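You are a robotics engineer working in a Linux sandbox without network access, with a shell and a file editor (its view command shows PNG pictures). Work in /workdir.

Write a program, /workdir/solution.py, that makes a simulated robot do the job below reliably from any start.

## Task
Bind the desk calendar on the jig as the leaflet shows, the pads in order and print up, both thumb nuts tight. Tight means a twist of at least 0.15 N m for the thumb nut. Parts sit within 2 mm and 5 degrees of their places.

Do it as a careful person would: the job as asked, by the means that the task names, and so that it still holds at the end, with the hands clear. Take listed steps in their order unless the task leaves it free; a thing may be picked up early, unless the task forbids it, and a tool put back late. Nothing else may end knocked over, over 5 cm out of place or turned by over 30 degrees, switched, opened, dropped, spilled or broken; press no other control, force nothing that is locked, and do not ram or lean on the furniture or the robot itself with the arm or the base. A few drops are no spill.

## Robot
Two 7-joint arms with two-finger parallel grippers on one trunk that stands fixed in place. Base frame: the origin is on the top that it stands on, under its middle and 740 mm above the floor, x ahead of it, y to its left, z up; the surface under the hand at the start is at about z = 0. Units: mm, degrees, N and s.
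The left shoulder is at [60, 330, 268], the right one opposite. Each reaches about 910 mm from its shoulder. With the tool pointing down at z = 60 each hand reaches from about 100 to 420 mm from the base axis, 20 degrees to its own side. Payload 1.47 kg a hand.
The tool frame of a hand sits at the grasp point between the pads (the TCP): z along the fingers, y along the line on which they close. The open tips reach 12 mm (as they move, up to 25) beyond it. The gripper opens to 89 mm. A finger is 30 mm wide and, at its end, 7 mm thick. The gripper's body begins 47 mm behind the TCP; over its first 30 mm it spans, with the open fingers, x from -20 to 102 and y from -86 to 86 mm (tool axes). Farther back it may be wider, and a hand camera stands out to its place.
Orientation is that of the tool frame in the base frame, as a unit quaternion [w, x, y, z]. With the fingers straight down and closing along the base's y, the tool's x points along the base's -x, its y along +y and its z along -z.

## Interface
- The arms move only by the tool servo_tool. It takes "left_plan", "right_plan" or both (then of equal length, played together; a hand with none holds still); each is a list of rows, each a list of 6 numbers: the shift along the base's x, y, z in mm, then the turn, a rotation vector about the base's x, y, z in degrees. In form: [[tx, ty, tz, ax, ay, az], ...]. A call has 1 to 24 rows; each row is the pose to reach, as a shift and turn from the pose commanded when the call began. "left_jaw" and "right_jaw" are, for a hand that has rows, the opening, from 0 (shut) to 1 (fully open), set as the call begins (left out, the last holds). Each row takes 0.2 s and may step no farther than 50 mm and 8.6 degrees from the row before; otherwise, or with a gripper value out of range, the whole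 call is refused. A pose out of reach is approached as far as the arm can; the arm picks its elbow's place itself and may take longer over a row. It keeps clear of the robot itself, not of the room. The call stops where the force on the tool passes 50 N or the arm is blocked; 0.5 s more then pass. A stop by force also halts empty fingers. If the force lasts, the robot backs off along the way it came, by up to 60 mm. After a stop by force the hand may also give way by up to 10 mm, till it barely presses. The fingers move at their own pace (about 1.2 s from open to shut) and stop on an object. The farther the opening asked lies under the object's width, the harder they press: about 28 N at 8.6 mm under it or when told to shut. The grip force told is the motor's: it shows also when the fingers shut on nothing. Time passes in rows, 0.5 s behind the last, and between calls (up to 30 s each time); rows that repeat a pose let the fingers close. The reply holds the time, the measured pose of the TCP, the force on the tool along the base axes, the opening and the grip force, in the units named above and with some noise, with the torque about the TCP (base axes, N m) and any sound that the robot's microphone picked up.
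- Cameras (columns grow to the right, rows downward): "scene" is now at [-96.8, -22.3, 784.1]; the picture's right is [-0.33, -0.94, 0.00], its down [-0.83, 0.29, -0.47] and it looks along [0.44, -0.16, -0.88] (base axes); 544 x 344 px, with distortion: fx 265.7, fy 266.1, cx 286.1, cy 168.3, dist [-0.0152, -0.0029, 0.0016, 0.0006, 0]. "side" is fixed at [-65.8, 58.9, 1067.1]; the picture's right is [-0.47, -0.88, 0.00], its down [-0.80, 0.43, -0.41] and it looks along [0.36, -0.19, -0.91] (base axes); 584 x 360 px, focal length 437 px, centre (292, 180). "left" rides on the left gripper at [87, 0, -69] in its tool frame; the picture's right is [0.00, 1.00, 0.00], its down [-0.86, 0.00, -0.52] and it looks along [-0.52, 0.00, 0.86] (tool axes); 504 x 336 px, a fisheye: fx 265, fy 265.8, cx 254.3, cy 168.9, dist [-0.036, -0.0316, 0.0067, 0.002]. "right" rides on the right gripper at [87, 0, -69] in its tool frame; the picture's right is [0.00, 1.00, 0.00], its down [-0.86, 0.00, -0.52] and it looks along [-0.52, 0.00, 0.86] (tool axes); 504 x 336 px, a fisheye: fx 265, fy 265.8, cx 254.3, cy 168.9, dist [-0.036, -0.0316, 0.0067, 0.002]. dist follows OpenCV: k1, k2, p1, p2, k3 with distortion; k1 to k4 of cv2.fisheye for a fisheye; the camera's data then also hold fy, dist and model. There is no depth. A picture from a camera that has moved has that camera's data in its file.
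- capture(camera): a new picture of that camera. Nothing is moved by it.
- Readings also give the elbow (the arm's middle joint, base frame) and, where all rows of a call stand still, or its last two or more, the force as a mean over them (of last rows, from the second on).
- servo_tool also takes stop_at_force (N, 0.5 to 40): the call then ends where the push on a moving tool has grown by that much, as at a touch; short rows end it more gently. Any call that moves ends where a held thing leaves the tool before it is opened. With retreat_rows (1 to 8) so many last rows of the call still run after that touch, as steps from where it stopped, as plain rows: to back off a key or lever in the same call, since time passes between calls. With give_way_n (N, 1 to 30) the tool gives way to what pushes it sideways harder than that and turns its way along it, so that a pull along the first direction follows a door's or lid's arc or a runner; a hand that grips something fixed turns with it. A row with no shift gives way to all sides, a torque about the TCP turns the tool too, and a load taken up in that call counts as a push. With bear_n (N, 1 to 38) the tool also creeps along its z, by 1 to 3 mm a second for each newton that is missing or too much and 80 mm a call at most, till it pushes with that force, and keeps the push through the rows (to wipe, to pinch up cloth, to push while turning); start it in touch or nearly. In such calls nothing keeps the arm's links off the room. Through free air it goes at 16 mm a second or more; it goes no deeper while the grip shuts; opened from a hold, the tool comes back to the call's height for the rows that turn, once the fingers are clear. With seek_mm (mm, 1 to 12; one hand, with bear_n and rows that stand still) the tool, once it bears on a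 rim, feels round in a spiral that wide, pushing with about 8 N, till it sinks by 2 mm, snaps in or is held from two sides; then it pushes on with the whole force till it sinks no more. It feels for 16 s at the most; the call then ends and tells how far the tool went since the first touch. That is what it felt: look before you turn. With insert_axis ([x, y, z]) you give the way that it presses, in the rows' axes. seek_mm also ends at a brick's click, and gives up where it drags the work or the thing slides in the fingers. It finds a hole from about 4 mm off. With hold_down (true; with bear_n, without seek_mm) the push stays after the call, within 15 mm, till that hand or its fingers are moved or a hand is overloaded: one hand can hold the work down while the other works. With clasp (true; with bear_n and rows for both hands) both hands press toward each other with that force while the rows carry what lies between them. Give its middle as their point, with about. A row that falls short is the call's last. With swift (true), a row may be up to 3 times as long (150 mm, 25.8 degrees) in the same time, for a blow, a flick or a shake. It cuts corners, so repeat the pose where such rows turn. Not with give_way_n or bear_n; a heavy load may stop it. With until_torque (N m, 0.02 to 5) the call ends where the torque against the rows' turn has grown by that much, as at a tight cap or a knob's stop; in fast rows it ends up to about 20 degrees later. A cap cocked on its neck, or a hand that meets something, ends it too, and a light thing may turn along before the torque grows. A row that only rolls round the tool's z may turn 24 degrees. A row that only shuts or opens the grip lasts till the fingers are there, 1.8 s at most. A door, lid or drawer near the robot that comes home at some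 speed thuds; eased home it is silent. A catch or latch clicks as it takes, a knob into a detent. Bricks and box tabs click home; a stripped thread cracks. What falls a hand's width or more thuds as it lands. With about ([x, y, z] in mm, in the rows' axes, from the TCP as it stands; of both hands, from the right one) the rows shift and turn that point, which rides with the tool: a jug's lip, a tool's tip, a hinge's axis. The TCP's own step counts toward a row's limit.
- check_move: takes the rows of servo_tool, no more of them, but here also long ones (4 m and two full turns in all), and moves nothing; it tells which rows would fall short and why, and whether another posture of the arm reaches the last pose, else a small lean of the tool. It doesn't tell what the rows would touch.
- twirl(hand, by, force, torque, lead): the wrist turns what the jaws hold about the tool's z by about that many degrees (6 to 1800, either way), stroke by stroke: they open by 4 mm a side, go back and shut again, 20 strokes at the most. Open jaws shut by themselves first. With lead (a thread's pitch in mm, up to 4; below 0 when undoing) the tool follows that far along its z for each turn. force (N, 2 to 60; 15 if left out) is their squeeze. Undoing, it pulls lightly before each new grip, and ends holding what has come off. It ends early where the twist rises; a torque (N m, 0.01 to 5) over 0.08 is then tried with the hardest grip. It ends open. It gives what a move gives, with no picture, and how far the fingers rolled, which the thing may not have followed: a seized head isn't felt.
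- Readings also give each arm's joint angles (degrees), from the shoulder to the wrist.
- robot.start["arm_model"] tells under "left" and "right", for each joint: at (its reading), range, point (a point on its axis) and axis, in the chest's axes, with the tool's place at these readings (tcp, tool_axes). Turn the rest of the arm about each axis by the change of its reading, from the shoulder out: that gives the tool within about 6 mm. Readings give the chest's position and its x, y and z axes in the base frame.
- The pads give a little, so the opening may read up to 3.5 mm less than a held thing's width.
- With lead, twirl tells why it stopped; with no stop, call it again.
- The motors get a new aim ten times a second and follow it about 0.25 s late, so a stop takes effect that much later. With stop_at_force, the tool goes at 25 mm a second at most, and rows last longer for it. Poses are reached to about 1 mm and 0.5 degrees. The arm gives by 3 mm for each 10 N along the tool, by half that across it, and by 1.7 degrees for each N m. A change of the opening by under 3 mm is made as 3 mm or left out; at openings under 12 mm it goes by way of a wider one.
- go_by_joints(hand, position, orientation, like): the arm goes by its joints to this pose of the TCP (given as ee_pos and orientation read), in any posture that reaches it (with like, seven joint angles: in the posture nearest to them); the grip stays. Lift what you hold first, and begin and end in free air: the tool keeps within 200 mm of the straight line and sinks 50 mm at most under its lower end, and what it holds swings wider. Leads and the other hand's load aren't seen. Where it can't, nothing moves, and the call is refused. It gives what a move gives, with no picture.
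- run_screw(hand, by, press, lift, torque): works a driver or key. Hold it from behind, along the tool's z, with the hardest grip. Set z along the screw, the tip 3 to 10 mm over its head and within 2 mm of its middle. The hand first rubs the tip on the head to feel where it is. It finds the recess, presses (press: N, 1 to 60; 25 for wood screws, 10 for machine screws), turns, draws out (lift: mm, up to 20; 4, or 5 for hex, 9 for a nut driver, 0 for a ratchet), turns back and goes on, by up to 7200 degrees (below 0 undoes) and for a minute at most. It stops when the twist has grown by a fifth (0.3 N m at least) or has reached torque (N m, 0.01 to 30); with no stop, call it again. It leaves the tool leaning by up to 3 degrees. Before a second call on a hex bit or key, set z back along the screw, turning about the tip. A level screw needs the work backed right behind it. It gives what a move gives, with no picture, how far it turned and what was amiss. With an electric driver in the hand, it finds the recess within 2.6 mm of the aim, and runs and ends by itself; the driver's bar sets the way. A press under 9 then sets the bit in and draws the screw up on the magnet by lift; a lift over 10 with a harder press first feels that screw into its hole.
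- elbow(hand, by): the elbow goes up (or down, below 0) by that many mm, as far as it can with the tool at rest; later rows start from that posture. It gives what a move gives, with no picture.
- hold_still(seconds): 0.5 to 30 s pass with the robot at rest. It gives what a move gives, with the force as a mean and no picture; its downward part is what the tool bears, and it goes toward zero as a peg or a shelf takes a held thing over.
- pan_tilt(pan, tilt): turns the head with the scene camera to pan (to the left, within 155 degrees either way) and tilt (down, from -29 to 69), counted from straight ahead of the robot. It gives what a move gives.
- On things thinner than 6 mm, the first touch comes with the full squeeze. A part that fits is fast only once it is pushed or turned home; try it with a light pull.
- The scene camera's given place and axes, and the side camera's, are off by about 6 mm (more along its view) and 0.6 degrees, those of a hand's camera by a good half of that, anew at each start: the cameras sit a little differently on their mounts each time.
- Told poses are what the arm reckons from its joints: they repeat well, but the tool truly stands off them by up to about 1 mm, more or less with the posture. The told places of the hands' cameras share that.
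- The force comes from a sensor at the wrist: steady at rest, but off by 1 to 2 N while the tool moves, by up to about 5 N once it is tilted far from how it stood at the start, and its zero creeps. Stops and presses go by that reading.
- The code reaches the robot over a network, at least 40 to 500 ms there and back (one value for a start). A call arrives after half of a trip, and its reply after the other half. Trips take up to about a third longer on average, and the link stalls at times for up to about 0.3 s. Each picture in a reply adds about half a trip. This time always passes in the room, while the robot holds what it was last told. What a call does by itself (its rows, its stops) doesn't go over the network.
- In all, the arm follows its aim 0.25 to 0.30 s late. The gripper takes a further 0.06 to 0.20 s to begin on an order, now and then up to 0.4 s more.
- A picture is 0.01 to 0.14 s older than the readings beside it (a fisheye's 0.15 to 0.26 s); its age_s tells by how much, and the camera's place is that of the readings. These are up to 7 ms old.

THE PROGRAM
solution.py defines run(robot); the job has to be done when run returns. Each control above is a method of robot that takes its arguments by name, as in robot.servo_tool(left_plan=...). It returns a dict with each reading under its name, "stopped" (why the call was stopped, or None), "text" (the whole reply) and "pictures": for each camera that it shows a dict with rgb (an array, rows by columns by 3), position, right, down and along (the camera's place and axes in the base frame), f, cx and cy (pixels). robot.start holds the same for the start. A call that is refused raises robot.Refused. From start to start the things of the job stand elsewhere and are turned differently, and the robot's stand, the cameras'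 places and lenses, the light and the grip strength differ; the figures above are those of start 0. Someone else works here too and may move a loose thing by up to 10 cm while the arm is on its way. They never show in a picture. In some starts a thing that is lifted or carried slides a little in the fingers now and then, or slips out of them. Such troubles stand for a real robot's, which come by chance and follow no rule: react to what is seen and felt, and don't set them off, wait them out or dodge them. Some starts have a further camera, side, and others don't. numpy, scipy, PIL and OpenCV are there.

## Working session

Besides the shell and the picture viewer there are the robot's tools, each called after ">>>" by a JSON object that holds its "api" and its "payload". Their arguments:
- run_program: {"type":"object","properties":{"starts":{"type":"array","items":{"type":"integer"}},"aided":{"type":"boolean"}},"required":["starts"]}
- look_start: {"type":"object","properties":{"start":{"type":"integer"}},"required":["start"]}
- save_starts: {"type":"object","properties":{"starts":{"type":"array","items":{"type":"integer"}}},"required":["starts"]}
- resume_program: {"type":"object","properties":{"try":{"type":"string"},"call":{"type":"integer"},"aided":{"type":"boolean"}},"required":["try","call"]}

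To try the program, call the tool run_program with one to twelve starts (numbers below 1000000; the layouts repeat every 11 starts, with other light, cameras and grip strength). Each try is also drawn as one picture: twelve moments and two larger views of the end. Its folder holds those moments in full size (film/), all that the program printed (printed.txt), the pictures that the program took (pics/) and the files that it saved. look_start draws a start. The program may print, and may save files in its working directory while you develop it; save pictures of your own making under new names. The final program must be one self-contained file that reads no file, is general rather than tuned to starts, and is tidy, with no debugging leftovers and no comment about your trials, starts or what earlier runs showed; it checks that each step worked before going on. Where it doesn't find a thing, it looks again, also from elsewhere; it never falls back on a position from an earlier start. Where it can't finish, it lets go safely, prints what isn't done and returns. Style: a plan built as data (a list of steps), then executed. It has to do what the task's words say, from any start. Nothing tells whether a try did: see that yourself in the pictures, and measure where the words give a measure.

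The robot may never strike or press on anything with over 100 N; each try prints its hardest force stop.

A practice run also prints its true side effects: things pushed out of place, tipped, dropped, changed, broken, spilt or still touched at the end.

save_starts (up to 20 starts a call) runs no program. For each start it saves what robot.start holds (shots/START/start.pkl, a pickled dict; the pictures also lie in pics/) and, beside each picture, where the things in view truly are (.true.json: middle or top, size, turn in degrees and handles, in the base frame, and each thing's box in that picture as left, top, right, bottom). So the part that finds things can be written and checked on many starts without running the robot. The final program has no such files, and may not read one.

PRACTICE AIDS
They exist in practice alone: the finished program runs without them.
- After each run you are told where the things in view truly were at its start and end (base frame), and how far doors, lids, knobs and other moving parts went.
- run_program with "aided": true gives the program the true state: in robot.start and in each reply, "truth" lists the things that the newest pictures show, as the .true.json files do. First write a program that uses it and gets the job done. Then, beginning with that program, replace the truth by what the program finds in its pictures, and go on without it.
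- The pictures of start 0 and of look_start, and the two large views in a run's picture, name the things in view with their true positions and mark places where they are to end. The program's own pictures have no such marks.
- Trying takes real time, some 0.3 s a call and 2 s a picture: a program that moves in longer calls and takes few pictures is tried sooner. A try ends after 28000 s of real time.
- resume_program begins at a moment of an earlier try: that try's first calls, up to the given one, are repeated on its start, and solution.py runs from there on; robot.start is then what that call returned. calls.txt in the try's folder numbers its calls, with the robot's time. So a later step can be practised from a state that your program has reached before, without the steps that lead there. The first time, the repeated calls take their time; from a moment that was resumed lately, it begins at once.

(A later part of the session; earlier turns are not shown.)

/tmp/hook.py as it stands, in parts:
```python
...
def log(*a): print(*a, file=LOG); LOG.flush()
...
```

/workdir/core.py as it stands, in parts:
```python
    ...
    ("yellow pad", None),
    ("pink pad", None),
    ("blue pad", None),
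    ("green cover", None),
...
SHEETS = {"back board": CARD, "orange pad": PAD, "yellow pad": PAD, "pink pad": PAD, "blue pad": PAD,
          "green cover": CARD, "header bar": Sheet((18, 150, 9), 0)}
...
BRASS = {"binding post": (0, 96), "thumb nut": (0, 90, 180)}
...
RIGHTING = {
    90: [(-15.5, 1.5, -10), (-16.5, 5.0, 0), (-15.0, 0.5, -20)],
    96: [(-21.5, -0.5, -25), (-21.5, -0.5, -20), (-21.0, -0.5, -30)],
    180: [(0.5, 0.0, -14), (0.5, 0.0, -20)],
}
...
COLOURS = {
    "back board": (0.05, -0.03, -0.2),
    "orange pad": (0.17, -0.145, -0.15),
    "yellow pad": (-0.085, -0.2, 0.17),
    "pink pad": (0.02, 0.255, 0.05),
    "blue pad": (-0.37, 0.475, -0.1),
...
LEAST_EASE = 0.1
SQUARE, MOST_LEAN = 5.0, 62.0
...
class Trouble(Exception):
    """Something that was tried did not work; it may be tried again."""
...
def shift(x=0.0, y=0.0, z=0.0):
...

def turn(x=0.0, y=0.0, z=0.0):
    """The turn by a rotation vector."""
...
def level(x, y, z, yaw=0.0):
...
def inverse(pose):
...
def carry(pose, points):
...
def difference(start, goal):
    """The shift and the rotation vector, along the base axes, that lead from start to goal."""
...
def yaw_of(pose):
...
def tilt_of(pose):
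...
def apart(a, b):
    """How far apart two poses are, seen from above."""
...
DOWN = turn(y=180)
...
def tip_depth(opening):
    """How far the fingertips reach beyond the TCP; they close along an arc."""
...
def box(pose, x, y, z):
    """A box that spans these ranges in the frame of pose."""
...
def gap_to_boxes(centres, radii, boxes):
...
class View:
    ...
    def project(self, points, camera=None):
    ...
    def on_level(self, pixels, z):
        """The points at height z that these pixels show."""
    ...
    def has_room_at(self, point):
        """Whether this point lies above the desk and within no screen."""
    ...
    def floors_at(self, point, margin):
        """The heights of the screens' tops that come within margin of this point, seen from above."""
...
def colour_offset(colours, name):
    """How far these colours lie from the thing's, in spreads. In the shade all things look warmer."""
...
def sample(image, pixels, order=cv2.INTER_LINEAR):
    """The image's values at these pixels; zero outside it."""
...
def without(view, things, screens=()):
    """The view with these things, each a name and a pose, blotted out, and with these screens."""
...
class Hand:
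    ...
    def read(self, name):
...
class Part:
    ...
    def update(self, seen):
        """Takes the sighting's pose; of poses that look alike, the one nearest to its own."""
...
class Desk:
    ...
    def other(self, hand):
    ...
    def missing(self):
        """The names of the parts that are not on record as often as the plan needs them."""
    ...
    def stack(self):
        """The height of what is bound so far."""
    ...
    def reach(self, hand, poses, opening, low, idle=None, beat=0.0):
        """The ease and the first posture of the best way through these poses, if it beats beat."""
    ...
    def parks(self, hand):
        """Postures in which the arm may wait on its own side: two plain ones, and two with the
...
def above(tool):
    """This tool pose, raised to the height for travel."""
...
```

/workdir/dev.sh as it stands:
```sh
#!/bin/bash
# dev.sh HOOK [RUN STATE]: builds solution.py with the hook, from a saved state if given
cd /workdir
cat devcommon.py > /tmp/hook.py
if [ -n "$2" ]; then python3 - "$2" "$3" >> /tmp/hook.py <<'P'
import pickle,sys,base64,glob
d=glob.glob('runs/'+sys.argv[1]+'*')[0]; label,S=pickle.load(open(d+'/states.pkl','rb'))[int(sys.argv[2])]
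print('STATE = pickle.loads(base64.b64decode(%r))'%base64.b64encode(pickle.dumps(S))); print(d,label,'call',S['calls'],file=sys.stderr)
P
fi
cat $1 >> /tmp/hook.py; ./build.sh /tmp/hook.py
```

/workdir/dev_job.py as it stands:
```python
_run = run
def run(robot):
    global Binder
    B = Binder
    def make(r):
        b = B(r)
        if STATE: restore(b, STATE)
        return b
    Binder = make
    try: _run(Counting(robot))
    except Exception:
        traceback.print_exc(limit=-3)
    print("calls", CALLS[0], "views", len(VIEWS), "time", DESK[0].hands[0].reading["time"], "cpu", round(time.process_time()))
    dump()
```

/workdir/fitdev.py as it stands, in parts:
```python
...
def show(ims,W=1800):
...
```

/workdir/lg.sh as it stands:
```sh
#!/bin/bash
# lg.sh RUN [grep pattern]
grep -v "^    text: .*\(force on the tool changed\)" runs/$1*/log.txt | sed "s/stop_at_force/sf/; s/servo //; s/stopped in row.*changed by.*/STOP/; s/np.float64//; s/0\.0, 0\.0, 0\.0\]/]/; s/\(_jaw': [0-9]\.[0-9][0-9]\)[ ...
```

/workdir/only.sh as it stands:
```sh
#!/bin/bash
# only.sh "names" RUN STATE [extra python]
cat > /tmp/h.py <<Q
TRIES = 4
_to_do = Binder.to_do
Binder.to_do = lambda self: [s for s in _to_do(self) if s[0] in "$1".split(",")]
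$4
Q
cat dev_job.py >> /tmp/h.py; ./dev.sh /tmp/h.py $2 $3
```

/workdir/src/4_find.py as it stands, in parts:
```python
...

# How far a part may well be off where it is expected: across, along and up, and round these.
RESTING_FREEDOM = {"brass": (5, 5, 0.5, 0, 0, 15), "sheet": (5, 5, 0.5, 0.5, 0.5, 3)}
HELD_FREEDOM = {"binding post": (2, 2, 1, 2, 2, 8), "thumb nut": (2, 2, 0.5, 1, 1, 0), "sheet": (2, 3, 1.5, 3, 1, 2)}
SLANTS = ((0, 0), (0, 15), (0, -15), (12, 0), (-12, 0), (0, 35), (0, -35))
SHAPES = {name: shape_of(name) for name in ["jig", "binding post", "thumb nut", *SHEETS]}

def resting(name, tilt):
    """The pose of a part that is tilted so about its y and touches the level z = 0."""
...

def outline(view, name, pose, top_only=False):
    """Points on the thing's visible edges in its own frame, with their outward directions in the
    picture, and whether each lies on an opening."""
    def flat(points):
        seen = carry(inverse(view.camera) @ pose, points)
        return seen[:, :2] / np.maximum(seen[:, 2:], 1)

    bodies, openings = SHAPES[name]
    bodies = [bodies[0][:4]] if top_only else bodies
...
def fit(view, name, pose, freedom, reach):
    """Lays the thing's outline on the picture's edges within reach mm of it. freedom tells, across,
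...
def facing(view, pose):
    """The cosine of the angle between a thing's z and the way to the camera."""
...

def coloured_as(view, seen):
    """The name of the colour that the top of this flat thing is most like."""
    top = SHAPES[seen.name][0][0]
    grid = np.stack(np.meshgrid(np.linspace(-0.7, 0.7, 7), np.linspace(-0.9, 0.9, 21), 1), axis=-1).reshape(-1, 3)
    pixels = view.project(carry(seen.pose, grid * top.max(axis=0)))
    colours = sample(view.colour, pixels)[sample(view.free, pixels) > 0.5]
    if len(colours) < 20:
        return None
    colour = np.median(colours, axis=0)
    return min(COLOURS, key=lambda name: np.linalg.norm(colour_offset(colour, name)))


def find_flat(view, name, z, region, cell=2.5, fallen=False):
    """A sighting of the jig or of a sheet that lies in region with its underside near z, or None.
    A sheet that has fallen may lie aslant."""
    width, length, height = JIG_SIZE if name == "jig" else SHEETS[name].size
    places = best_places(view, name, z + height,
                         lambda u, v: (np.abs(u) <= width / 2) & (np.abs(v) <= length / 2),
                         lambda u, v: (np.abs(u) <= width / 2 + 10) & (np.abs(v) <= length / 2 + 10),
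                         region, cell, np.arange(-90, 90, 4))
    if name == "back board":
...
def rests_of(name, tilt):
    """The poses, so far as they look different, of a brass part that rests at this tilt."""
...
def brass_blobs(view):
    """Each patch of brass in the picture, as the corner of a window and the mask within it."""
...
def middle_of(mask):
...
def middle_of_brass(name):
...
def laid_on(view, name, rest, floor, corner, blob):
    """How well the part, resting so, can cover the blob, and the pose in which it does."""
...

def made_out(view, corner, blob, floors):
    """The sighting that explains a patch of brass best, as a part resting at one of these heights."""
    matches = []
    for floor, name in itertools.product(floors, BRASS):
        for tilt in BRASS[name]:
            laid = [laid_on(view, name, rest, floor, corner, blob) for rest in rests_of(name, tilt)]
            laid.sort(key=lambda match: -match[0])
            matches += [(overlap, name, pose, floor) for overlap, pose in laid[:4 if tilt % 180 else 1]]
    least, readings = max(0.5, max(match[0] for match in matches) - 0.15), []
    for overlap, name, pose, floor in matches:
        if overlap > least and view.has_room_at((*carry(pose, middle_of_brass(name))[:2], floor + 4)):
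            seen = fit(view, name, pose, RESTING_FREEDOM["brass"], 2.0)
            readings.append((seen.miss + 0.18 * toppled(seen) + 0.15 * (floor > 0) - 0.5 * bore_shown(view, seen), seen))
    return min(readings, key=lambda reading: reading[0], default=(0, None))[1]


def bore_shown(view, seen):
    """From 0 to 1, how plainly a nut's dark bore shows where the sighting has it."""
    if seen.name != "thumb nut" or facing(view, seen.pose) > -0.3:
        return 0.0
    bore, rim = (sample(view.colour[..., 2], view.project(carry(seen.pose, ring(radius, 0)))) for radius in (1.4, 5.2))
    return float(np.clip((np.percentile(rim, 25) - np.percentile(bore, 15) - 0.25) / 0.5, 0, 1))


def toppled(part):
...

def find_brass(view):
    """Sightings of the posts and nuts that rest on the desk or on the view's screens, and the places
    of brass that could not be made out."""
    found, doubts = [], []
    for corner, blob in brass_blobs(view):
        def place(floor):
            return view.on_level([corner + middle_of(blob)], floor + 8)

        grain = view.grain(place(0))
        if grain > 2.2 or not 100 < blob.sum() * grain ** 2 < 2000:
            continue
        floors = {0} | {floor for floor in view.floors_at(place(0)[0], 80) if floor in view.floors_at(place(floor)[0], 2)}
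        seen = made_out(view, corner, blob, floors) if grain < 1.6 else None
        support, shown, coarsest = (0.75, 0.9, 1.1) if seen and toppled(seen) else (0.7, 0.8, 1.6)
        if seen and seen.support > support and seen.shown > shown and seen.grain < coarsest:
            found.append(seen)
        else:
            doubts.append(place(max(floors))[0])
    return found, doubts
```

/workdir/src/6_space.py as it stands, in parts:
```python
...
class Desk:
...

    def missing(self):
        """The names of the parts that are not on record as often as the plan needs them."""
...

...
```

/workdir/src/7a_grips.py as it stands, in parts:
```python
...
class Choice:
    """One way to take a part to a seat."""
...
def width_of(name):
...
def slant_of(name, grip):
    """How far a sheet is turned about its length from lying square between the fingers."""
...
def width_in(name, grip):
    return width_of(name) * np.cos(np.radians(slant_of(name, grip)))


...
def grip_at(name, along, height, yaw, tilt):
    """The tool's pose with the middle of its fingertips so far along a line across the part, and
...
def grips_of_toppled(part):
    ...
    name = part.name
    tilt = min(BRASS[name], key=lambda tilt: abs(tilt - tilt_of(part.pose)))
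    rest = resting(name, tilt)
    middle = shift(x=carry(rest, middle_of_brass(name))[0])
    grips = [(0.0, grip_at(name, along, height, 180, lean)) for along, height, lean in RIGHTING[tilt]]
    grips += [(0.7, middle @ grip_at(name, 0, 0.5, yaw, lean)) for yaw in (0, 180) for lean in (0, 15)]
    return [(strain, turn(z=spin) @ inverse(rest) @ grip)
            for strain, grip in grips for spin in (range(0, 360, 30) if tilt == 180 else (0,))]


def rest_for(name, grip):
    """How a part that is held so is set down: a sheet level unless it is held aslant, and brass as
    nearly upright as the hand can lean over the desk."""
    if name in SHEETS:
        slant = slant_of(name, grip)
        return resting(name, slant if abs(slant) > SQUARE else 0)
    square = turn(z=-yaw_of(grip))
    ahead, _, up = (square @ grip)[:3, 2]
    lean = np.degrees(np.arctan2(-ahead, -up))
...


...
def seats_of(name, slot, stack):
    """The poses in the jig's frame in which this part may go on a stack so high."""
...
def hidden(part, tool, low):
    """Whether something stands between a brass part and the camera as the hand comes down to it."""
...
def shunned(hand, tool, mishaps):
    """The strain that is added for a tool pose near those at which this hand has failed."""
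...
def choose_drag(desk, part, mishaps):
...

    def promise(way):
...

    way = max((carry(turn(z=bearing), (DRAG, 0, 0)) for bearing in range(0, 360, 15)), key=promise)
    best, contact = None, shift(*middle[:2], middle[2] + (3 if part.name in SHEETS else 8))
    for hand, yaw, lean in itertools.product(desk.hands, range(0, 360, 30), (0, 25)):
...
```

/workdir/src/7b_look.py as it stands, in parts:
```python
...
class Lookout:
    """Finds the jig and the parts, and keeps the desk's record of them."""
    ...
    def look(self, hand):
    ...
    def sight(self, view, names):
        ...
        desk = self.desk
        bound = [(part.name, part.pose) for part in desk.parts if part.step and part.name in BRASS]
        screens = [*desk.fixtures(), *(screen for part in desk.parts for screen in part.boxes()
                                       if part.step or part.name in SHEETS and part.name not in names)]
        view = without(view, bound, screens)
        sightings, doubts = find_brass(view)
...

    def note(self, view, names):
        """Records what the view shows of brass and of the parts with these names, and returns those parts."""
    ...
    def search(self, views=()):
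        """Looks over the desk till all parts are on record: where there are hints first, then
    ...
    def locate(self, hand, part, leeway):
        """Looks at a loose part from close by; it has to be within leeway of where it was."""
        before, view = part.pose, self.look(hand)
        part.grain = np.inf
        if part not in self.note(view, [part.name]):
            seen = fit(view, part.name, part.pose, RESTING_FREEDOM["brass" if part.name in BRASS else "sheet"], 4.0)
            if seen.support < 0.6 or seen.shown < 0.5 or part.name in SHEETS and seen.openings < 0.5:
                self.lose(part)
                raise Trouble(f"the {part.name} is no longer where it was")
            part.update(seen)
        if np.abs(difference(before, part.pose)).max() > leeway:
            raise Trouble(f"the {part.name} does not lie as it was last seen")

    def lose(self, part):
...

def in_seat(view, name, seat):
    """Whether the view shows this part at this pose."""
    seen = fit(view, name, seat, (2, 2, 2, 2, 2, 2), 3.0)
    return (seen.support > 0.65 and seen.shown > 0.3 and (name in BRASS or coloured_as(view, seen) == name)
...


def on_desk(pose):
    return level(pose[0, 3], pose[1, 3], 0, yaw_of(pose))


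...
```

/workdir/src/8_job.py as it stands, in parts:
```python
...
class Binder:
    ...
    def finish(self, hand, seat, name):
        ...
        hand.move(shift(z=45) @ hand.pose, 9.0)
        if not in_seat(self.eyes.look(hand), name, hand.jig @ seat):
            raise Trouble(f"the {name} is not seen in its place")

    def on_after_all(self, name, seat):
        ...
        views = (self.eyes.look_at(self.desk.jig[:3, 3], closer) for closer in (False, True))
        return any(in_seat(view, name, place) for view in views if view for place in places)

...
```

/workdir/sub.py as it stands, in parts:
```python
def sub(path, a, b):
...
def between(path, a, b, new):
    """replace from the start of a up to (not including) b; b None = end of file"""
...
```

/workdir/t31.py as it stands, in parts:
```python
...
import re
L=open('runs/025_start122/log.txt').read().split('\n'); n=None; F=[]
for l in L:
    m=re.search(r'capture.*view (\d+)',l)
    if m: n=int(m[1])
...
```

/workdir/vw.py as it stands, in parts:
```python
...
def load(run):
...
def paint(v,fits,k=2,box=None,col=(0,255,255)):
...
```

```bash
cd /workdir && python3 - <<'P'
from sub import sub, between
# colours
between('src/4_find.py','def coloured_as(view, seen):','def find_flat(','''def coloured_as(view, seen, names=COLOURS, across=(-0.7, 0.7), along=(-0.9, 0.9)):
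    """The one of these names whose colour a patch on the top of this flat thing is most like; None
    if the patch is hidden. The patch is given in shares of the half width and half length."""
    top = SHAPES[seen.name][0][0]
    grid = np.stack(np.meshgrid(np.linspace(*across, 7), np.linspace(*along, 21), 1), axis=-1).reshape(-1, 3)
    pixels = view.project(carry(seen.pose, grid * top.max(axis=0)))
    colours = sample(view.colour, pixels)[sample(view.free, pixels) > 0.5]
    if len(colours) < 20:
        return None
    colour = np.median(colours, axis=0)
    return min(names, key=lambda name: np.linalg.norm(colour_offset(colour, name)))


''')
between('src/7b_look.py','''

def in_seat(view, name, seat):''','def on_desk(pose)','''
    def in_seat(self, view, name, seat):
        """Whether the view shows this part at this pose. What is under a sheet has the same outline,
        so its colour has to reach into all corners."""
        seen = fit(view, name, seat, (2, 2, 2, 2, 2, 2), 3.0)
        if seen.support < 0.65 or seen.shown < 0.3 or np.any(np.abs(difference(seat, seen.pose)) > (4, 4, 3, 4, 4, 5)):
            return False
        if name in BRASS:
            return True
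        under = ["jig", *(part.name for part in self.desk.parts if part.step and part.name in SHEETS)][-1]
        corners = [coloured_as(view, seen, (name, under), x * np.array((0.55, 0.85)), y * np.array((0.78, 0.95)))
                   for x in (-1, 1) for y in (-1, 1)]
        return under not in corners and corners.count(name) >= 3


''')
sub('src/8_job.py','if not in_seat(self.eyes.look(hand)','if not self.eyes.in_seat(self.eyes.look(hand)')
sub('src/8_job.py','return any(in_seat(view','return any(self.eyes.in_seat(view')
# locate
between('src/7b_look.py','''        before, view = part.pose, self.look(hand)''','''        if np.abs(difference(before''','''        before, view = part.pose, self.look(hand)
        part.grain = np.inf
        if toppled(part) or part not in self.note(view, [part.name]):
            seen = fit(view, part.name, part.pose, resting_freedom(part.name, part.pose), 4.0)
            holes_in_sight = part.name in SHEETS and facing(view, seen.pose) > 0.4
            if seen.support < 0.6 or seen.shown < 0.5 or holes_in_sight and seen.openings < 0.5:
                self.lose(part)
                raise Trouble(f"the {part.name} is no longer where it was")
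            part.update(seen)
''')
sub('src/4_find.py','''# How far a part may well be off where it is expected: across, along and up, and round these.
RESTING_FREEDOM = {"brass": (5, 5, 0.5, 0, 0, 15), "sheet": (5, 5, 0.5, 0.5, 0.5, 3)}
''','''# How far a held part may well be off where it is expected: across, along and up, and round these.
''')
sub('src/4_find.py','(0, 35), (0, -35))','(0, 35), (0, -35), (0, 60), (0, -60), (0, 90), (0, -90))')
sub('src/4_find.py','''def outline(view, name''','''def propped(name, pose):
    """Whether a part at this pose needs something to lean on."""
    return all(abs(tilt_of(pose) - tilt) > 4 for tilt in BRASS.get(name, (0,)))


def resting_freedom(name, pose):
    """As HELD_FREEDOM, for a part that rests at this pose."""
    if name in BRASS:
        return (5, 5, 2, 0, 8, 15) if propped(name, pose) else (5, 5, 0.5, 0, 0, 15)
    return (5, 5, 2, 2, 3, 3) if propped(name, pose) else (5, 5, 0.5, 0.5, 0.5, 3)


def outline(view, name''')
between('src/4_find.py','def made_out(view','def bore_shown(','''def leans_on_screen(view, name, pose):
    """Whether a brass part at this pose just touches one of the view's screens."""
    bodies = SHAPES[name][0]
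    shaft = [body[np.arange(len(body)) % 36] + (0, 0, z) for body in bodies[1:] for z in range(0, 48, 3)]
    points = np.vstack([*bodies, *shaft] if name == "binding post" else bodies)
    return -4 < gap_to_boxes(carry(pose, points)[None], 0, view.screens) < 4


def made_out(view, corner, blob, floors, tilts):
    """The sighting that explains a patch of brass best, as a part that rests at one of these heights
    and at one of the tilts given for its name; None if that is not plain."""
    matches = []
    for floor, name in itertools.product(floors, tilts):
        for tilt in tilts[name]:
            laid = [laid_on(view, name, rest, floor, corner, blob) for rest in rests_of(name, tilt)]
            laid = [(overlap, pose) for overlap, pose in laid if tilt in BRASS[name] or leans_on_screen(view, name, pose)]
            laid.sort(key=lambda match: -match[0])
            matches += [(overlap, name, pose, floor) for overlap, pose in laid[:4 if tilt % 180 else 1]]
    least, readings = max([0.5] + [match[0] - 0.15 for match in matches]), []
    for overlap, name, pose, floor in matches:
        if overlap > least and view.has_room_at((*carry(pose, middle_of_brass(name))[:2], floor + 4)):
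            seen = fit(view, name, pose, resting_freedom(name, pose), 2.0)
            readings.append((seen.miss + 0.18 * toppled(seen) + 0.15 * (floor > 0) - 0.5 * bore_shown(view, seen), seen))
    seen = min(readings, key=lambda reading: reading[0], default=(0, None))[1]
    support, shown, coarsest = (0.75, 0.9, 1.1) if seen and toppled(seen) else (0.7, 0.8, 1.6)
    return seen if seen and seen.support > support and seen.shown > shown and seen.grain < coarsest else None


''')
between('src/4_find.py','def find_brass(view):',None,'''def find_brass(view, fallen):
    """Sightings of the posts and nuts that rest on the desk or on the view's screens, and the places
    of brass that could not be made out. Parts with the fallen names may also lean on a screen."""
    found, doubts = [], []
    for corner, blob in brass_blobs(view):
        def place(floor):
            return view.on_level([corner + middle_of(blob)], floor + 8)

        grain = view.grain(place(0))
        if grain > 2.2 or not 100 < blob.sum() * grain ** 2 < 2000:
            continue
        nearby = view.floors_at(place(0)[0], 80)
        floors = {0} | {floor for floor in nearby if floor in view.floors_at(place(floor)[0], 2)}
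        seen = made_out(view, corner, blob, floors, BRASS) if grain < 1.6 else None
        if seen is None and nearby and grain < 1.2:
            seen = made_out(view, corner, blob, floors, {name: LEANS for name in fallen if name in BRASS})
        if seen:
            found.append(seen)
        else:
            doubts.append(place(max(floors))[0])
    return found, doubts
''')
sub('src/4_find.py','SHAPES = {name','LEANS = (25, 40, 55, 70, 82, 110, 125, 140, 155)\nSHAPES = {name')
sub('src/7b_look.py','find_brass(view)','find_brass(view, desk.lifted.intersection(desk.missing()))')
# grips
sub('src/7a_grips.py','''    return width_of(name) * np.cos(np.radians(slant_of(name, grip)))
''','''    slant = np.radians(abs(slant_of(name, grip)))
    return width_of(name) * np.cos(slant) + (SHEETS[name].size[2] * np.sin(slant) if name in SHEETS else 0)
''')
sub('src/7a_grips.py','''    tilt = min(BRASS[name], key=lambda tilt: abs(tilt - tilt_of(part.pose)))
    rest = resting(name, tilt)
    middle = shift(x=carry(rest, middle_of_brass(name))[0])
    grips = [(0.0, grip_at(name, along, height, 180, lean)) for along, height, lean in RIGHTING[tilt]]
    grips += [(0.7, middle @ grip_at(name, 0, 0.5, yaw, lean)) for yaw in (0, 180) for lean in (0, 15)]
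''','''    tilt = next((tilt for tilt in BRASS[name] if abs(tilt - tilt_of(part.pose)) <= 4), tilt_of(part.pose))
    rest = resting(name, tilt)
    x, _, z = carry(rest, middle_of_brass(name))
    grips = [(0.0, grip_at(name, along, height, 180, lean)) for along, height, lean in RIGHTING.get(tilt, ())]
    grips += [(0.7, shift(x) @ grip_at(name, along, max(0.5, z - 13), yaw, lean))
              for along in (0, -9, 9) for yaw in (0, 180) for lean in (0, 15)]
''')
sub('src/7a_grips.py','''    """How a part that is held so is set down: a sheet level unless it is held aslant, and brass as
    nearly upright as the hand can lean over the desk."""
    if name in SHEETS:
        slant = slant_of(name, grip)
        return resting(name, slant if abs(slant) > SQUARE else 0)
''','''    """How a part that is held so is set down: a sheet that is held aslant so that it falls flat, and
    brass as nearly upright as the hand can lean over the desk."""
    if name in SHEETS:
        slant = slant_of(name, grip)
        return resting(name, np.clip(slant, -52, 52) if abs(slant) > SQUARE else 0)
''')
between('src/7a_grips.py','''    best, contact = None, shift(''',None,'''    contacts = [middle + along * part.pose[:3, 1] for along in ((0, -35, 35) if part.name in SHEETS else (0,))]
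    best, surface = None, carry(part.pose, part.points(4))
    for hand, contact, yaw, aside, lean in itertools.product(desk.hands, contacts, range(0, 360, 30), (0, -12, 12), (0, 25)):
        height = surface[np.hypot(*(surface - contact)[:, :2].T) < 10, 2].max()
        tool = level(*contact[:2], height + 2 + lean / 4, yaw) @ shift(aside) @ DOWN @ turn(y=lean) @ shift(z=-tip_depth(0))
        strain = (lean + abs(aside) + np.linalg.norm(contact - middle) / 2) / 100 + shunned(hand, tool, mishaps)
        for idle in desk.parks(desk.other(hand)):
            beat = LEAST_EASE if best is None else best.merit + strain + 0.03
            ease, posture = desk.reach(hand, [above(tool), tool, shift(*way) @ tool], 0.0, low, idle, beat)
            if posture is not None:
                best = Choice(ease - strain, hand, inverse(part.pose) @ tool, idle, posture)
    return best, way
''')
P
./build.sh final; grep -n "RESTING_FREEDOM" src/*.py; cat > t35.py <<'P'
# in_seat over the saved views where it was called
from vw import *
import re, types
from multiprocessing import Pool
def job(d):
    run=d.split('/')[1]; L=open(d+'/log.txt').read().split('\n'); V=None; out=[]; n=None; T=None
    for l in L:
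        m=re.search(r'capture.*view (\d+)',l)
        if m: n=int(m[1])
        m=re.search(r'fit in_seat (.*) \(',l)
        if m and m[1] in SHEETS:
            V=V or load(run); v=V[n]; name=m[1]; order=list(SHEETS); i=order.index(name)
            desk=types.SimpleNamespace(parts=[Part(k,None,step=1) for k in order[:i]])
            seat=v.jig@seats_of(name,None,30+sum(SHEETS[k].size[2] for k in order[:i]))[0]
            r=Lookout(desk).in_seat(v,name,seat); out.append('%s%d%s'%(name[:2],n,'+' if r else '-') if not r or run[:3]=='027' else '.')
    return run+' '+' '.join(out)
with Pool(2) as P: print('\n'.join(P.map(job,sorted(glob.glob('runs/018_*')+glob.glob('runs/02[467]_*')),1)))
P
python3 t35.py
```

```text
018_start111 
018_start113 
018_start114 
018_start115 
018_start116 
018_start117 
018_start118 
018_start119 
018_start120 
024_start116 . . . pi51- bl56- . .
024_start117 . . . pi50- bl55- . .
024_start118 . . . pi52- . . .
024_start119 . . . pi50- . . .
024_start121 . . . pi51- bl56- . .
024_start122 ba39- ba40- ba42- or47- . . pi58- bl66- gr71- . .
024_start123 . . . pi51- bl56- . .
024_start124 . . . pi49- bl57- . .
024_start125 . . . pi51- . . .
024_start126 . . . pi57- bl62- . .
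024_start127 . . . pi50- bl55- . .
024_start128 . . . pi50- bl55- . .
026_start122 .
027_start114 ba35+ or39+ ye43- ye44- pi49- bl54+ gr59+ he63+
027_start117 ba34- ba35- ba46+ or50- or51- ye55- ye56- ye62+ pi67- bl71- gr75+ he80+
027_start123 
027_start124 ba34+ or38- or39- or48+ ye53+ pi58- bl65- bl66- bl76- gr81+ he85- he86- he111- he112- he134- he135- he145- he146- he154- he155-
```

```bash
cd /workdir && cat > t36.py <<'P'
from vw import *
V=load('024_start116'); ims=[]
order=list(SHEETS)
for n,name in ((51,'pink pad'),(56,'blue pad')):
    v=V[n]; i=order.index(name); seat=v.jig@seats_of(name,None,30+sum(SHEETS[k].size[2] for k in order[:i]))[0]
    seen=fit(v,name,seat,(2,)*6,3.0); print(difference(seat,seen.pose),seen.support)
    im=paint(v,[(name,seen.pose)],2)
    for x in (-1,1):
        for y in (-1,1):
            top = SHAPES[name][0][0]
            grid = np.stack(np.meshgrid(np.linspace(*(x*np.array((.55,.85))), 7), np.linspace(*(y*np.array((.78,.95))), 21), 1), axis=-1).reshape(-1, 3)
            px=v.project(carry(seen.pose, grid * top.max(axis=0))); c=sample(v.colour,px)[sample(v.free,px)>.5]
            print(name,x,y,len(c),np.median(c,axis=0) if len(c) else None)
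            for u in px: cv2.circle(im,tuple(int(a) for a in u*2),0,(255,0,0),-1)
    ims.append(im)
show(ims,2100)
P
python3 t36.py
```

```text
[ 0.17  0.26 -0.17 -0.    0.14 -0.38] 0.9714285714285714
pink pad -1 -1 147 [0.02 0.25 0.07]
pink pad -1 1 147 [ 0.1   0.2  -0.38]
pink pad 1 -1 147 [ 0.06  0.22 -0.17]
pink pad 1 1 147 [ 0.12 -0.3  -0.53]
[ 0.4   0.33 -0.53  0.35  0.39 -0.13] 0.9928571428571429
blue pad -1 -1 147 [-0.3   0.4  -0.52]
blue pad -1 1 147 [-0.36  0.47 -0.05]
blue pad 1 -1 147 [-0.31  0.42 -0.59]
blue pad 1 1 147 [-0.06 -0.   -0.13]
```

View /tmp/m.png

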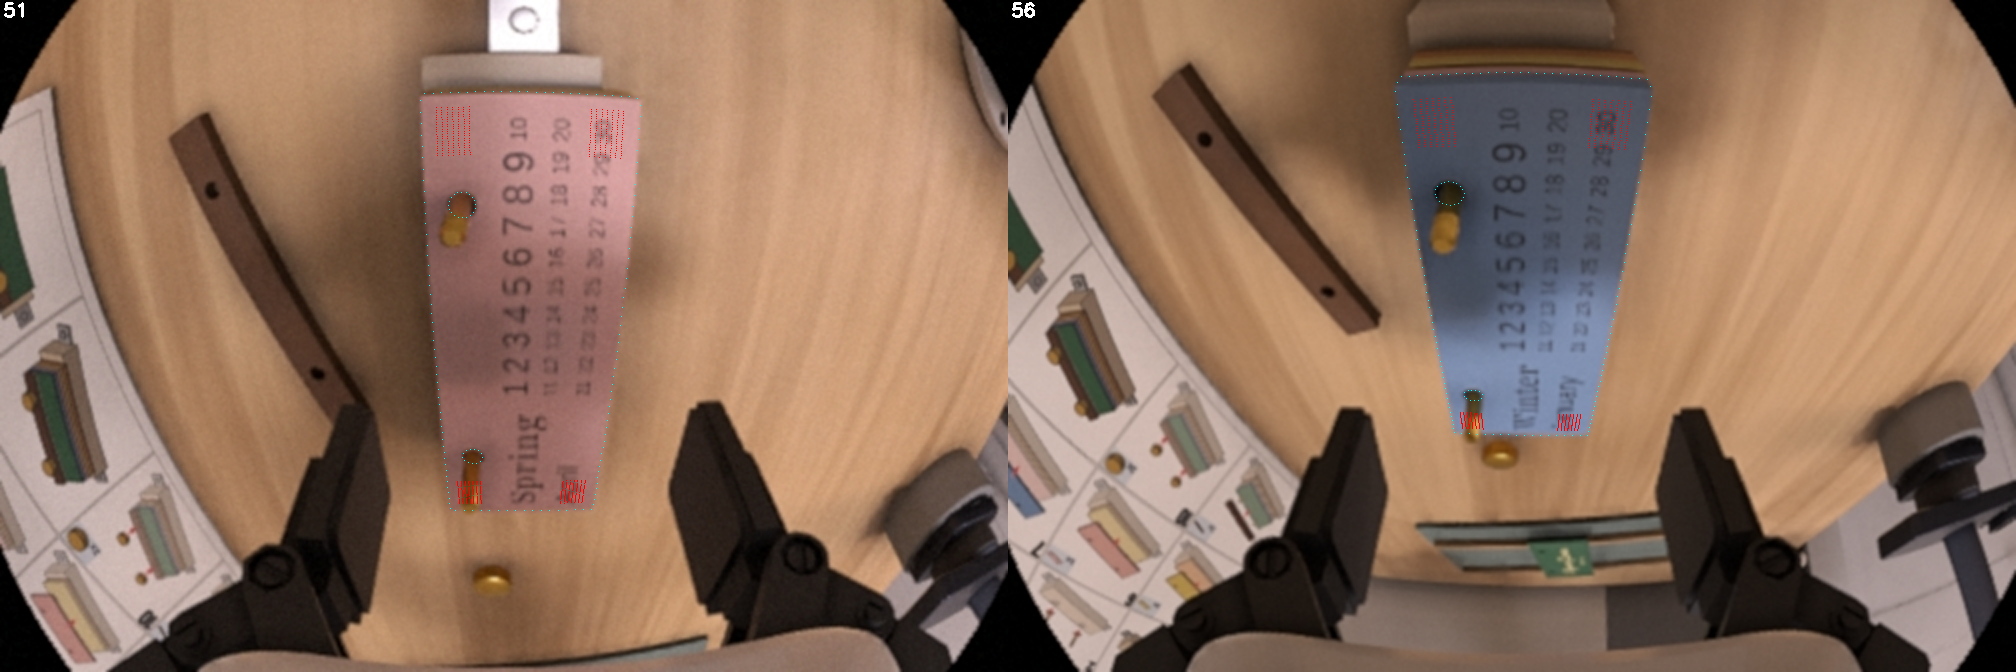

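```bash
cd /workdir && python3 - <<'P'
from sub import sub, between
sub('src/7b_look.py','''        corners = [coloured_as(view, seen, (name, under), x * np.array((0.55, 0.85)), y * np.array((0.78, 0.95)))
''','''        view = without(view, self.desk.bound_brass())
        corners = [coloured_as(view, seen, (name, under), x * np.array((0.55, 0.85)), y * np.array((0.6, 0.95)))
''')
sub('src/7b_look.py','corners.count(name) >= 3','corners.count(name) >= 2')
sub('src/7b_look.py','''        bound = [(part.name, part.pose) for part in desk.parts if part.step and part.name in BRASS]
''','')
sub('src/7b_look.py','without(view, bound, screens)','without(view, desk.bound_brass(), screens)')
sub('src/6_space.py','''    def missing(self):''','''    def bound_brass(self):
        return [(part.name, part.pose) for part in self.parts if part.step and part.name in BRASS]

    def missing(self):''')
sub('t35.py','for k in order[:i]])\n            seat','for k in order[:i]],bound_brass=lambda:[("binding post",v.jig@seats_of("binding post",s,0)[0]) for s in (0,1)])\n            seat')
P
./build.sh final; python3 t35.py | tail -17; cat > t37.py <<'P'
from vw import *
import time
V=load('027_start123')
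for v in V[22:40]:
    v.screens=[box(v.jig, (-26, 26), (-85, 85), (0, 30)), box(v.jig, (-10, 10), (-101, 101), (0, 7))]; t=time.time()
    F,D=find_brass(v,{'binding post'})
    print(v.n,[(s.name[:5],carry(s.pose,(0,0,25)).round(),round(tilt_of(s.pose)),round(yaw_of(s.pose)),'%.2f %.2f g%.2f'%(s.support,s.miss,s.grain)) for s in F if toppled(s) or apart(s.pose,shift(327,-129))<50],[d.round() for d in D if np.hypot(*(d[:2]-(327,-129)))<60],'%.1fs'%(time.time()-t))
P
python3 t37.py
```

```text
024_start116 . . . . . . .
024_start117 . . . . . . .
024_start118 . . . . . . .
024_start119 . . . . . . .
024_start121 . . . . . . .
024_start122 ba39- ba40- ba42- or47- . . . . gr71- . .
024_start123 . . . . . . .
024_start124 . . . . . . .
024_start125 . . . . . . .
024_start126 . . . . . . .
024_start127 . . . . . . .
024_start128 . . . . . . .
026_start122 .
027_start114 ba35+ or39+ ye43- ye44- pi49+ bl54+ gr59+ he63+
027_start117 ba34- ba35- ba46+ or50- or51- ye55- ye56- ye62+ pi67+ bl71- gr75+ he80+
027_start123 
027_start124 ba34+ or38- or39- or48+ ye53+ pi58+ bl65- bl66- bl76+ gr81+ he85- he86- he111- he112- he134- he135- he145- he146- he154- he155-
22 [('bindi', array([ 327., -128.,   21.]), 139, 6, '0.92 0.45 g1.05')] [] 1.7s
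23 [] [] 0.6s
24 [('bindi', array([ 327., -128.,   21.]), 137, 3, '0.93 0.44 g1.01')] [] 1.3s
25 [] [array([ 333., -133.,    8.])] 1.5s
26 [] [array([ 327., -129.,    8.])] 2.4s
27 [] [] 0.6s
28 [] [array([ 321., -149.,    8.])] 0.9s
29 [] [] 0.1s
30 [] [] 0.0s
31 [] [array([ 313., -120.,    8.])] 0.8s
32 [] [array([317., -73.,   8.])] 0.3s
33 [] [array([ 325., -134.,    8.])] 1.7s
34 [] [array([ 321., -157.,    8.])] 0.3s
35 [] [array([ 313., -104.,   38.])] 0.2s
36 [] [] 0.5s
37 [] [] 0.1s
38 [] [array([ 320., -139.,    8.])] 0.9s
39 [] [array([ 324., -115.,    8.])] 0.4s
```

```bash
cd /workdir && for r in 123 124; do grep -E "^=====|^DROP" runs/027_start$r/log.txt | tail -12 | cut -c1-80; done; ./only.sh "binding post" 027_start123 1
```

```text
===== 0 ('bind', 'binding post', 0) call 62 cpu 90 wall 267
DROP binding post (300.5 -129.5 49.0 | 0.0 -0.0 0.2)
===== 1 ('bind', 'binding post', 0) call 77 cpu 92 wall 313
===== 14 ('bind', 'blue pad', None) call 297 cpu 193 wall 916
===== 15 ('thread',) call 344 cpu 212 wall 1055
===== 16 ('bind', 'green cover', None) call 352 cpu 212 wall 1075
===== 17 ('thread',) call 368 cpu 216 wall 1128
===== 18 ('bind', 'header bar', None) call 384 cpu 216 wall 1175
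DROP header bar (268.1 -92.3 92.4 | 0.3 0.3 -15.4)
===== 19 ('bind', 'header bar', None) call 400 cpu 220 wall 1219
===== 20 ('bind', 'header bar', None) call 520 cpu 423 wall 1776
===== 21 ('drag',) call 620 cpu 584 wall 2201
===== 22 ('bind', 'header bar', None) call 620 cpu 584 wall 2201
===== 23 ('bind', 'header bar', None) call 666 cpu 650 wall 2377
===== 24 ('bind', 'header bar', None) call 698 cpu 706 wall 2517runs/027_start123 ('bind', 'binding post', 0) call 77
```

>>> {"api": "resume_program", "payload": {"try": "027_start123", "call": 77}}

```text
start 123: the program ran to its end; ended at 531 s after 218 calls; force stops 0; side effects: none; picture: runs/028_start123/film.png
truly, at the start (base frame, mm): back board middle [334.0, -465.0, 19.0], turned -92.0 degrees; orange pad middle [283.0, 225.0, 20.0], turned -86.0 degrees; yellow pad middle [427.0, -468.0, 20.0], turned -92.0 degrees; pink pad middle [469.0, 238.0, 20.0], turned -86.0 degrees; blue pad middle [241.0, -461.0, 20.0], turned -92.0 degrees; green cover middle [376.0, 231.0, 19.0], turned -86.0 degrees; walnut header bar middle [359.0, -304.0, 5.0], turned -166.0 degrees; binding post middle [323.0, -157.0, 25.0], turned -25.0 degrees; binding post middle [315.0, -49.0, 25.0], turned -147.0 degrees; thumb nut middle [406.0, 25.0, 7.0], turned -109.0 degrees; thumb nut middle [209.0, -195.0, 7.0], turned 102.0 degrees; leaflet middle [589.0, -154.0, 133.0], turned -90.0 degrees; pad board middle [334.0, -465.0, 9.0], turned -92.0 degrees; pocket notebook middle [597.0, -580.0, 6.0], turned -86.0 degrees; scented candle middle [608.0, 52.0, 600.0], turned -99.0 degrees; scented candle middle [607.0, -60.0, 600.0], turned -81.0 degrees
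truly, at the end (base frame, mm): back board middle [334.0, -465.0, 19.0], turned -92.0 degrees; orange pad middle [283.0, 225.0, 20.0], turned -86.0 degrees; yellow pad middle [427.0, -468.0, 20.0], turned -92.0 degrees; pink pad middle [469.0, 238.0, 20.0], turned -86.0 degrees; blue pad middle [241.0, -461.0, 20.0], turned -92.0 degrees; green cover middle [376.0, 231.0, 19.0], turned -86.0 degrees; walnut header bar middle [359.0, -304.0, 5.0], turned -166.0 degrees; binding post middle [300.0, -220.0, 51.0], turned 90.0 degrees; binding post middle [300.0, -130.0, 51.0], turned -179.0 degrees; thumb nut middle [406.0, 25.0, 7.0], turned -109.0 degrees; thumb nut middle [209.0, -195.0, 7.0], turned 102.0 degrees; pad board middle [376.0, 231.0, 9.0], turned -86.0 degrees; pad board middle [334.0, -465.0, 9.0], turned -92.0 degrees; twine ball middle [627.0, 390.0, 37.0], turned -86.0 degrees; pocket notebook middle [597.0, -580.0, 6.0], turned -86.0 degrees; scented candle middle [610.0, 267.0, 600.0], turned -80.0 degrees
Setback: the post does not go into its pocket.
The calendar is bound.
calls 295 views 24 time 530.4 cpu 23
```

```bash
cd /workdir && ./lg.sh 028 "seen|choose|TROUBLE|fit|=====" 150 | head -60; ./only.sh "header bar" 027_start124 19
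```

```text
    seen binding post (310.3 -130.6 40.0 | 179.9 42.9 -173.9) grain 1.01 sup 0.85
===== 0 ('bind', 'binding post', 0) call 80 cpu 5 wall 156
    choose binding post (313.5 -47.4 -0.1 | 0.0 0.0 33.2) ('left', (1.0), '(317.6 -44.6 54.8 | 0.0 -0.0 33.2)', [-45.0, -28.0, 0.0, 143.0, -0.0, 65.0,
    seen binding post (315.1 -48.8 0.0 | 0.0 0.0 33.4) grain 0.91 sup 0.93
    seen binding post (315.5 -48.6 -0.1 | 0.0 0.0 33.8) grain 0.70 sup 0.85
    fit inspect binding post (315.5 -48.1 24.9 | -0.7 0.3 32.8) d [ 0.39  0.44 -0.32 -0.73 -0.08 -1.  ] shown 0.51 sup 0.98 open 0.00 miss 0.19
===== 1 ('set_post',) call 94 cpu 7 wall 191
    fit inspect binding post (300.0 -149.7 39.7 | 0.2 -0.1 0.8) d [ 0.31 -0.02 -0.38  0.25 -0.01  0.69] shown 0.54 sup 0.98 open 0.00 miss 0.17
    fit set_post jig (286.4 -174.9 0.1 | 0.1 -0.1 0.2) d [ 0.28 -0.14  0.08  0.08 -0.08  0.04] shown 0.95 sup 0.99 open 0.93 miss 0.26
    fit set_post binding post (300.3 -149.6 30.1 | 0.1 -0.4 -0.1) d [-0.54  0.07  0.    0.04 -0.23 -0.44] shown 0.53 sup 0.92 open 0.00 miss 0.26
!!! TROUBLE the post does not go into its pocket
===== 2 ('bind', 'binding post', 0) call 184 cpu 8 wall 390
===== 3 ('set_post',) call 186 cpu 8 wall 396
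    fit inspect binding post (297.6 -149.9 39.4 | -0.8 0.2 2.8) d [-2.06 -0.21 -0.61 -0.99  0.01  2.44] shown 0.54 sup 0.90 open 0.00 miss 0.38
    fit set_post jig (286.2 -174.7 0.2 | 0.1 -0.1 0.2) d [ 0.12  0.04  0.19  0.07 -0.07  0.04] shown 0.96 sup 0.97 open 0.91 miss 0.27
    fit set_post binding post (299.7 -150.0 30.2 | -0.1 0.4 -0.6) d [-0.25 -0.06  0.    0.02  0.39 -0.6 ] shown 0.55 sup 0.91 open 0.00 miss 0.36
    fit in_seat binding post (300.7 -129.7 26.6 | 0.2 -1.2 0.2) d [ 0.71 -0.02  0.62  0.22 -1.22  0.05] shown 1.00 sup 0.92 open 0.00 miss 0.34
===== 4 ('bind', 'binding post', 1) call 219 cpu 9 wall 475
    choose binding post (310.3 -130.6 40.0 | 179.9 42.9 -173.9) None
    choose binding post (310.3 -130.6 40.0 | 179.9 42.9 -173.9) ('left', (-0.06), '(334.5 -127.9 35.3 | -0.1 -0.0 -173.8)', [-45.0, -28.0, 0.0, 143.0,
    fit locate binding post (312.7 -131.2 39.2 | 179.8 43.6 -179.1) d [ 2.36 -0.66 -0.78  0.08 -0.75 -5.1 ] shown 1.00 sup 0.93 open 0.00 miss 0.43
    seen binding post (312.7 -131.2 39.2 | 179.8 43.6 -179.1) grain 0.82 sup 0.93
    fit locate binding post (311.8 -131.0 37.2 | 179.8 40.3 -179.2) d [-0.94  0.23 -1.95 -0.06  3.37 -0.15] shown 1.00 sup 0.95 open 0.00 miss 0.46
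    seen binding post (311.8 -131.0 37.2 | 179.8 40.3 -179.2) grain 0.59 sup 0.95
    fit inspect binding post (311.3 -131.2 62.9 | 179.8 40.7 -178.8) d [-0.44  0.1   0.39  0.01 -0.39  0.37] shown 0.07 sup 0.33 open 0.00 miss 0.86
    fit inspect binding post (312.2 -130.8 63.3 | -179.9 41.9 -179.0) d [ 0.4   0.53  0.76 -0.2  -1.64  0.01] shown 0.08 sup 0.50 open 0.00 miss 0.70
    seen binding post (226.9 19.7 7.2 | 180.0 84.0 0.0) grain 0.85 sup 0.96
    seen thumb nut (405.0 25.7 -0.0 | 0.0 0.0 -2.4) grain 0.95 sup 1.00
    choose binding post (226.9 19.7 7.2 | 180.0 84.0 0.0) None
    choose binding post (226.9 19.7 7.2 | 180.0 84.0 0.0) ('left', (0.43), '(196.9 19.6 27.9 | 0.0 -20.0 0.0)', [-45.0, -28.0, 0.0, 143.0, -0.0, 65.0,
    fit locate binding post (227.2 19.6 7.1 | 180.0 84.0 0.0) d [ 0.35 -0.11 -0.11 -0.    0.   -0.03] shown 1.00 sup 0.86 open 0.00 miss 0.41
    seen binding post (227.2 19.6 7.1 | 180.0 84.0 0.0) grain 0.87 sup 0.86
    fit locate binding post (227.9 19.5 7.0 | 180.0 84.0 0.2) d [ 0.68 -0.01 -0.16  0.   -0.    0.17] shown 1.00 sup 0.85 open 0.00 miss 0.43
    seen binding post (227.9 19.5 7.0 | 180.0 84.0 0.2) grain 0.64 sup 0.85
    fit inspect binding post (228.0 18.8 31.9 | 179.9 84.8 -0.3) d [ 0.19 -0.66  0.18 -0.01  0.83 -0.32] shown 0.22 sup 0.70 open 0.00 miss 0.61
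    seen binding post (230.0 21.3 0.0 | 0.0 0.0 -1.0) grain 1.16 sup 1.00
    choose binding post (230.0 21.3 0.0 | 0.0 0.0 -1.0) ('left', (0.95), '(235.0 21.2 54.8 | 0.0 -0.0 -1.0)', [-45.0, -28.0, 0.0, 143.0, -0.0, 65.0, 0
    seen binding post (229.4 20.9 0.1 | 0.0 0.0 -0.5) grain 0.90 sup 0.96
    seen binding post (230.4 20.7 -0.1 | 0.0 0.0 1.0) grain 0.70 sup 0.85
    fit inspect binding post (230.5 21.1 25.5 | -0.8 0.5 0.4) d [-0.    0.68 -0.35 -0.69  0.5  -0.64] shown 0.50 sup 0.98 open 0.00 miss 0.21
===== 5 ('set_post',) call 280 cpu 23 wall 633
    fit inspect binding post (300.5 -199.4 40.4 | 0.3 0.4 -0.1) d [ 0.15 -0.1  -0.29 -0.    0.27 -0.26] shown 0.52 sup 0.94 open 0.00 miss 0.21
    fit set_post jig (286.1 -174.9 0.3 | 0.1 -0.2 0.2) d [-0.01 -0.16  0.31  0.15 -0.22  0.03] shown 0.94 sup 0.98 open 0.97 miss 0.24
    fit set_post binding post (299.8 -200.1 30.3 | -0.2 -0.1 -0.3) d [-0.68  0.03  0.   -0.3  -0.04 -0.61] shown 0.50 sup 0.98 open 0.00 miss 0.29
    fit in_seat binding post (301.3 -219.9 25.6 | 0.0 -1.4 0.5) d [ 1.01 -0.23 -0.45  0.03 -1.39  0.33] shown 1.00 sup 0.80 open 0.00 miss 0.51runs/027_start124 ('bind', 'header bar', None) call 400
```

>>> {"api": "resume_program", "payload": {"try": "027_start124", "call": 400}}

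```text
start 124: the program ran to its end; ended at 1589 s after 279 calls; force stops 0; side effects: none; picture: runs/029_start124/film.png
truly, at the start (base frame, mm): back board middle [274.0, -367.0, 19.0], turned -96.0 degrees; orange pad middle [214.0, 265.0, 20.0], turned -71.0 degrees; yellow pad middle [366.0, -377.0, 20.0], turned -96.0 degrees; pink pad middle [390.0, 326.0, 20.0], turned -71.0 degrees; blue pad middle [181.0, -356.0, 20.0], turned -96.0 degrees; green cover middle [302.0, 296.0, 19.0], turned -71.0 degrees; walnut header bar middle [310.0, 41.0, 5.0], turned 17.0 degrees; binding post middle [314.0, -203.0, 25.0], turned -112.0 degrees; binding post middle [351.0, -219.0, 25.0], turned 144.0 degrees; thumb nut middle [167.0, -57.0, 7.0], turned 129.0 degrees; thumb nut middle [295.0, -121.0, 7.0], turned 90.0 degrees; leaflet middle [541.0, -60.0, 133.0], turned -90.0 degrees; pad board middle [274.0, -367.0, 9.0], turned -96.0 degrees; pocket notebook middle [547.0, -530.0, 6.0], turned -86.0 degrees; pad board middle [302.0, 296.0, 9.0], turned -71.0 degrees
truly, at the end (base frame, mm): back board middle [232.0, -125.0, 31.0], turned -89.0 degrees; orange pad middle [232.0, -125.0, 36.0], turned -90.0 degrees; yellow pad middle [232.0, -125.0, 42.0], turned -90.0 degrees; pink pad middle [231.0, -126.0, 48.0], turned -90.0 degrees; blue pad middle [232.0, -125.0, 54.0], turned -90.0 degrees; green cover middle [232.0, -125.0, 58.0], turned -90.0 degrees; walnut header bar middle [273.0, -123.0, 9.0], turned 91.0 degrees; binding post middle [250.0, -80.0, 51.0], turned -180.0 degrees; binding post middle [250.0, -170.0, 51.0], turned 89.0 degrees; thumb nut middle [167.0, -57.0, 7.0], turned 129.0 degrees; thumb nut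 middle [296.0, -121.0, 7.0], turned 91.0 degrees; pad board middle [302.0, 296.0, 9.0], turned -71.0 degrees; pad board middle [274.0, -367.0, 9.0], turned -96.0 degrees; twine ball middle [577.0, 440.0, 37.0], turned -86.0 degrees; pocket notebook middle [547.0, -530.0, 6.0], turned -86.0 degrees
Setback: the header bar is no longer where it was.
Setback: the header bar is no longer where it was.
Setback: the header bar is no longer where it was.
Setback: the header bar is no longer where it was.
Giving up: a step failed 4 times.
Not yet bound: header bar.
calls 679 views 64 time 1589.0 cpu 397
```

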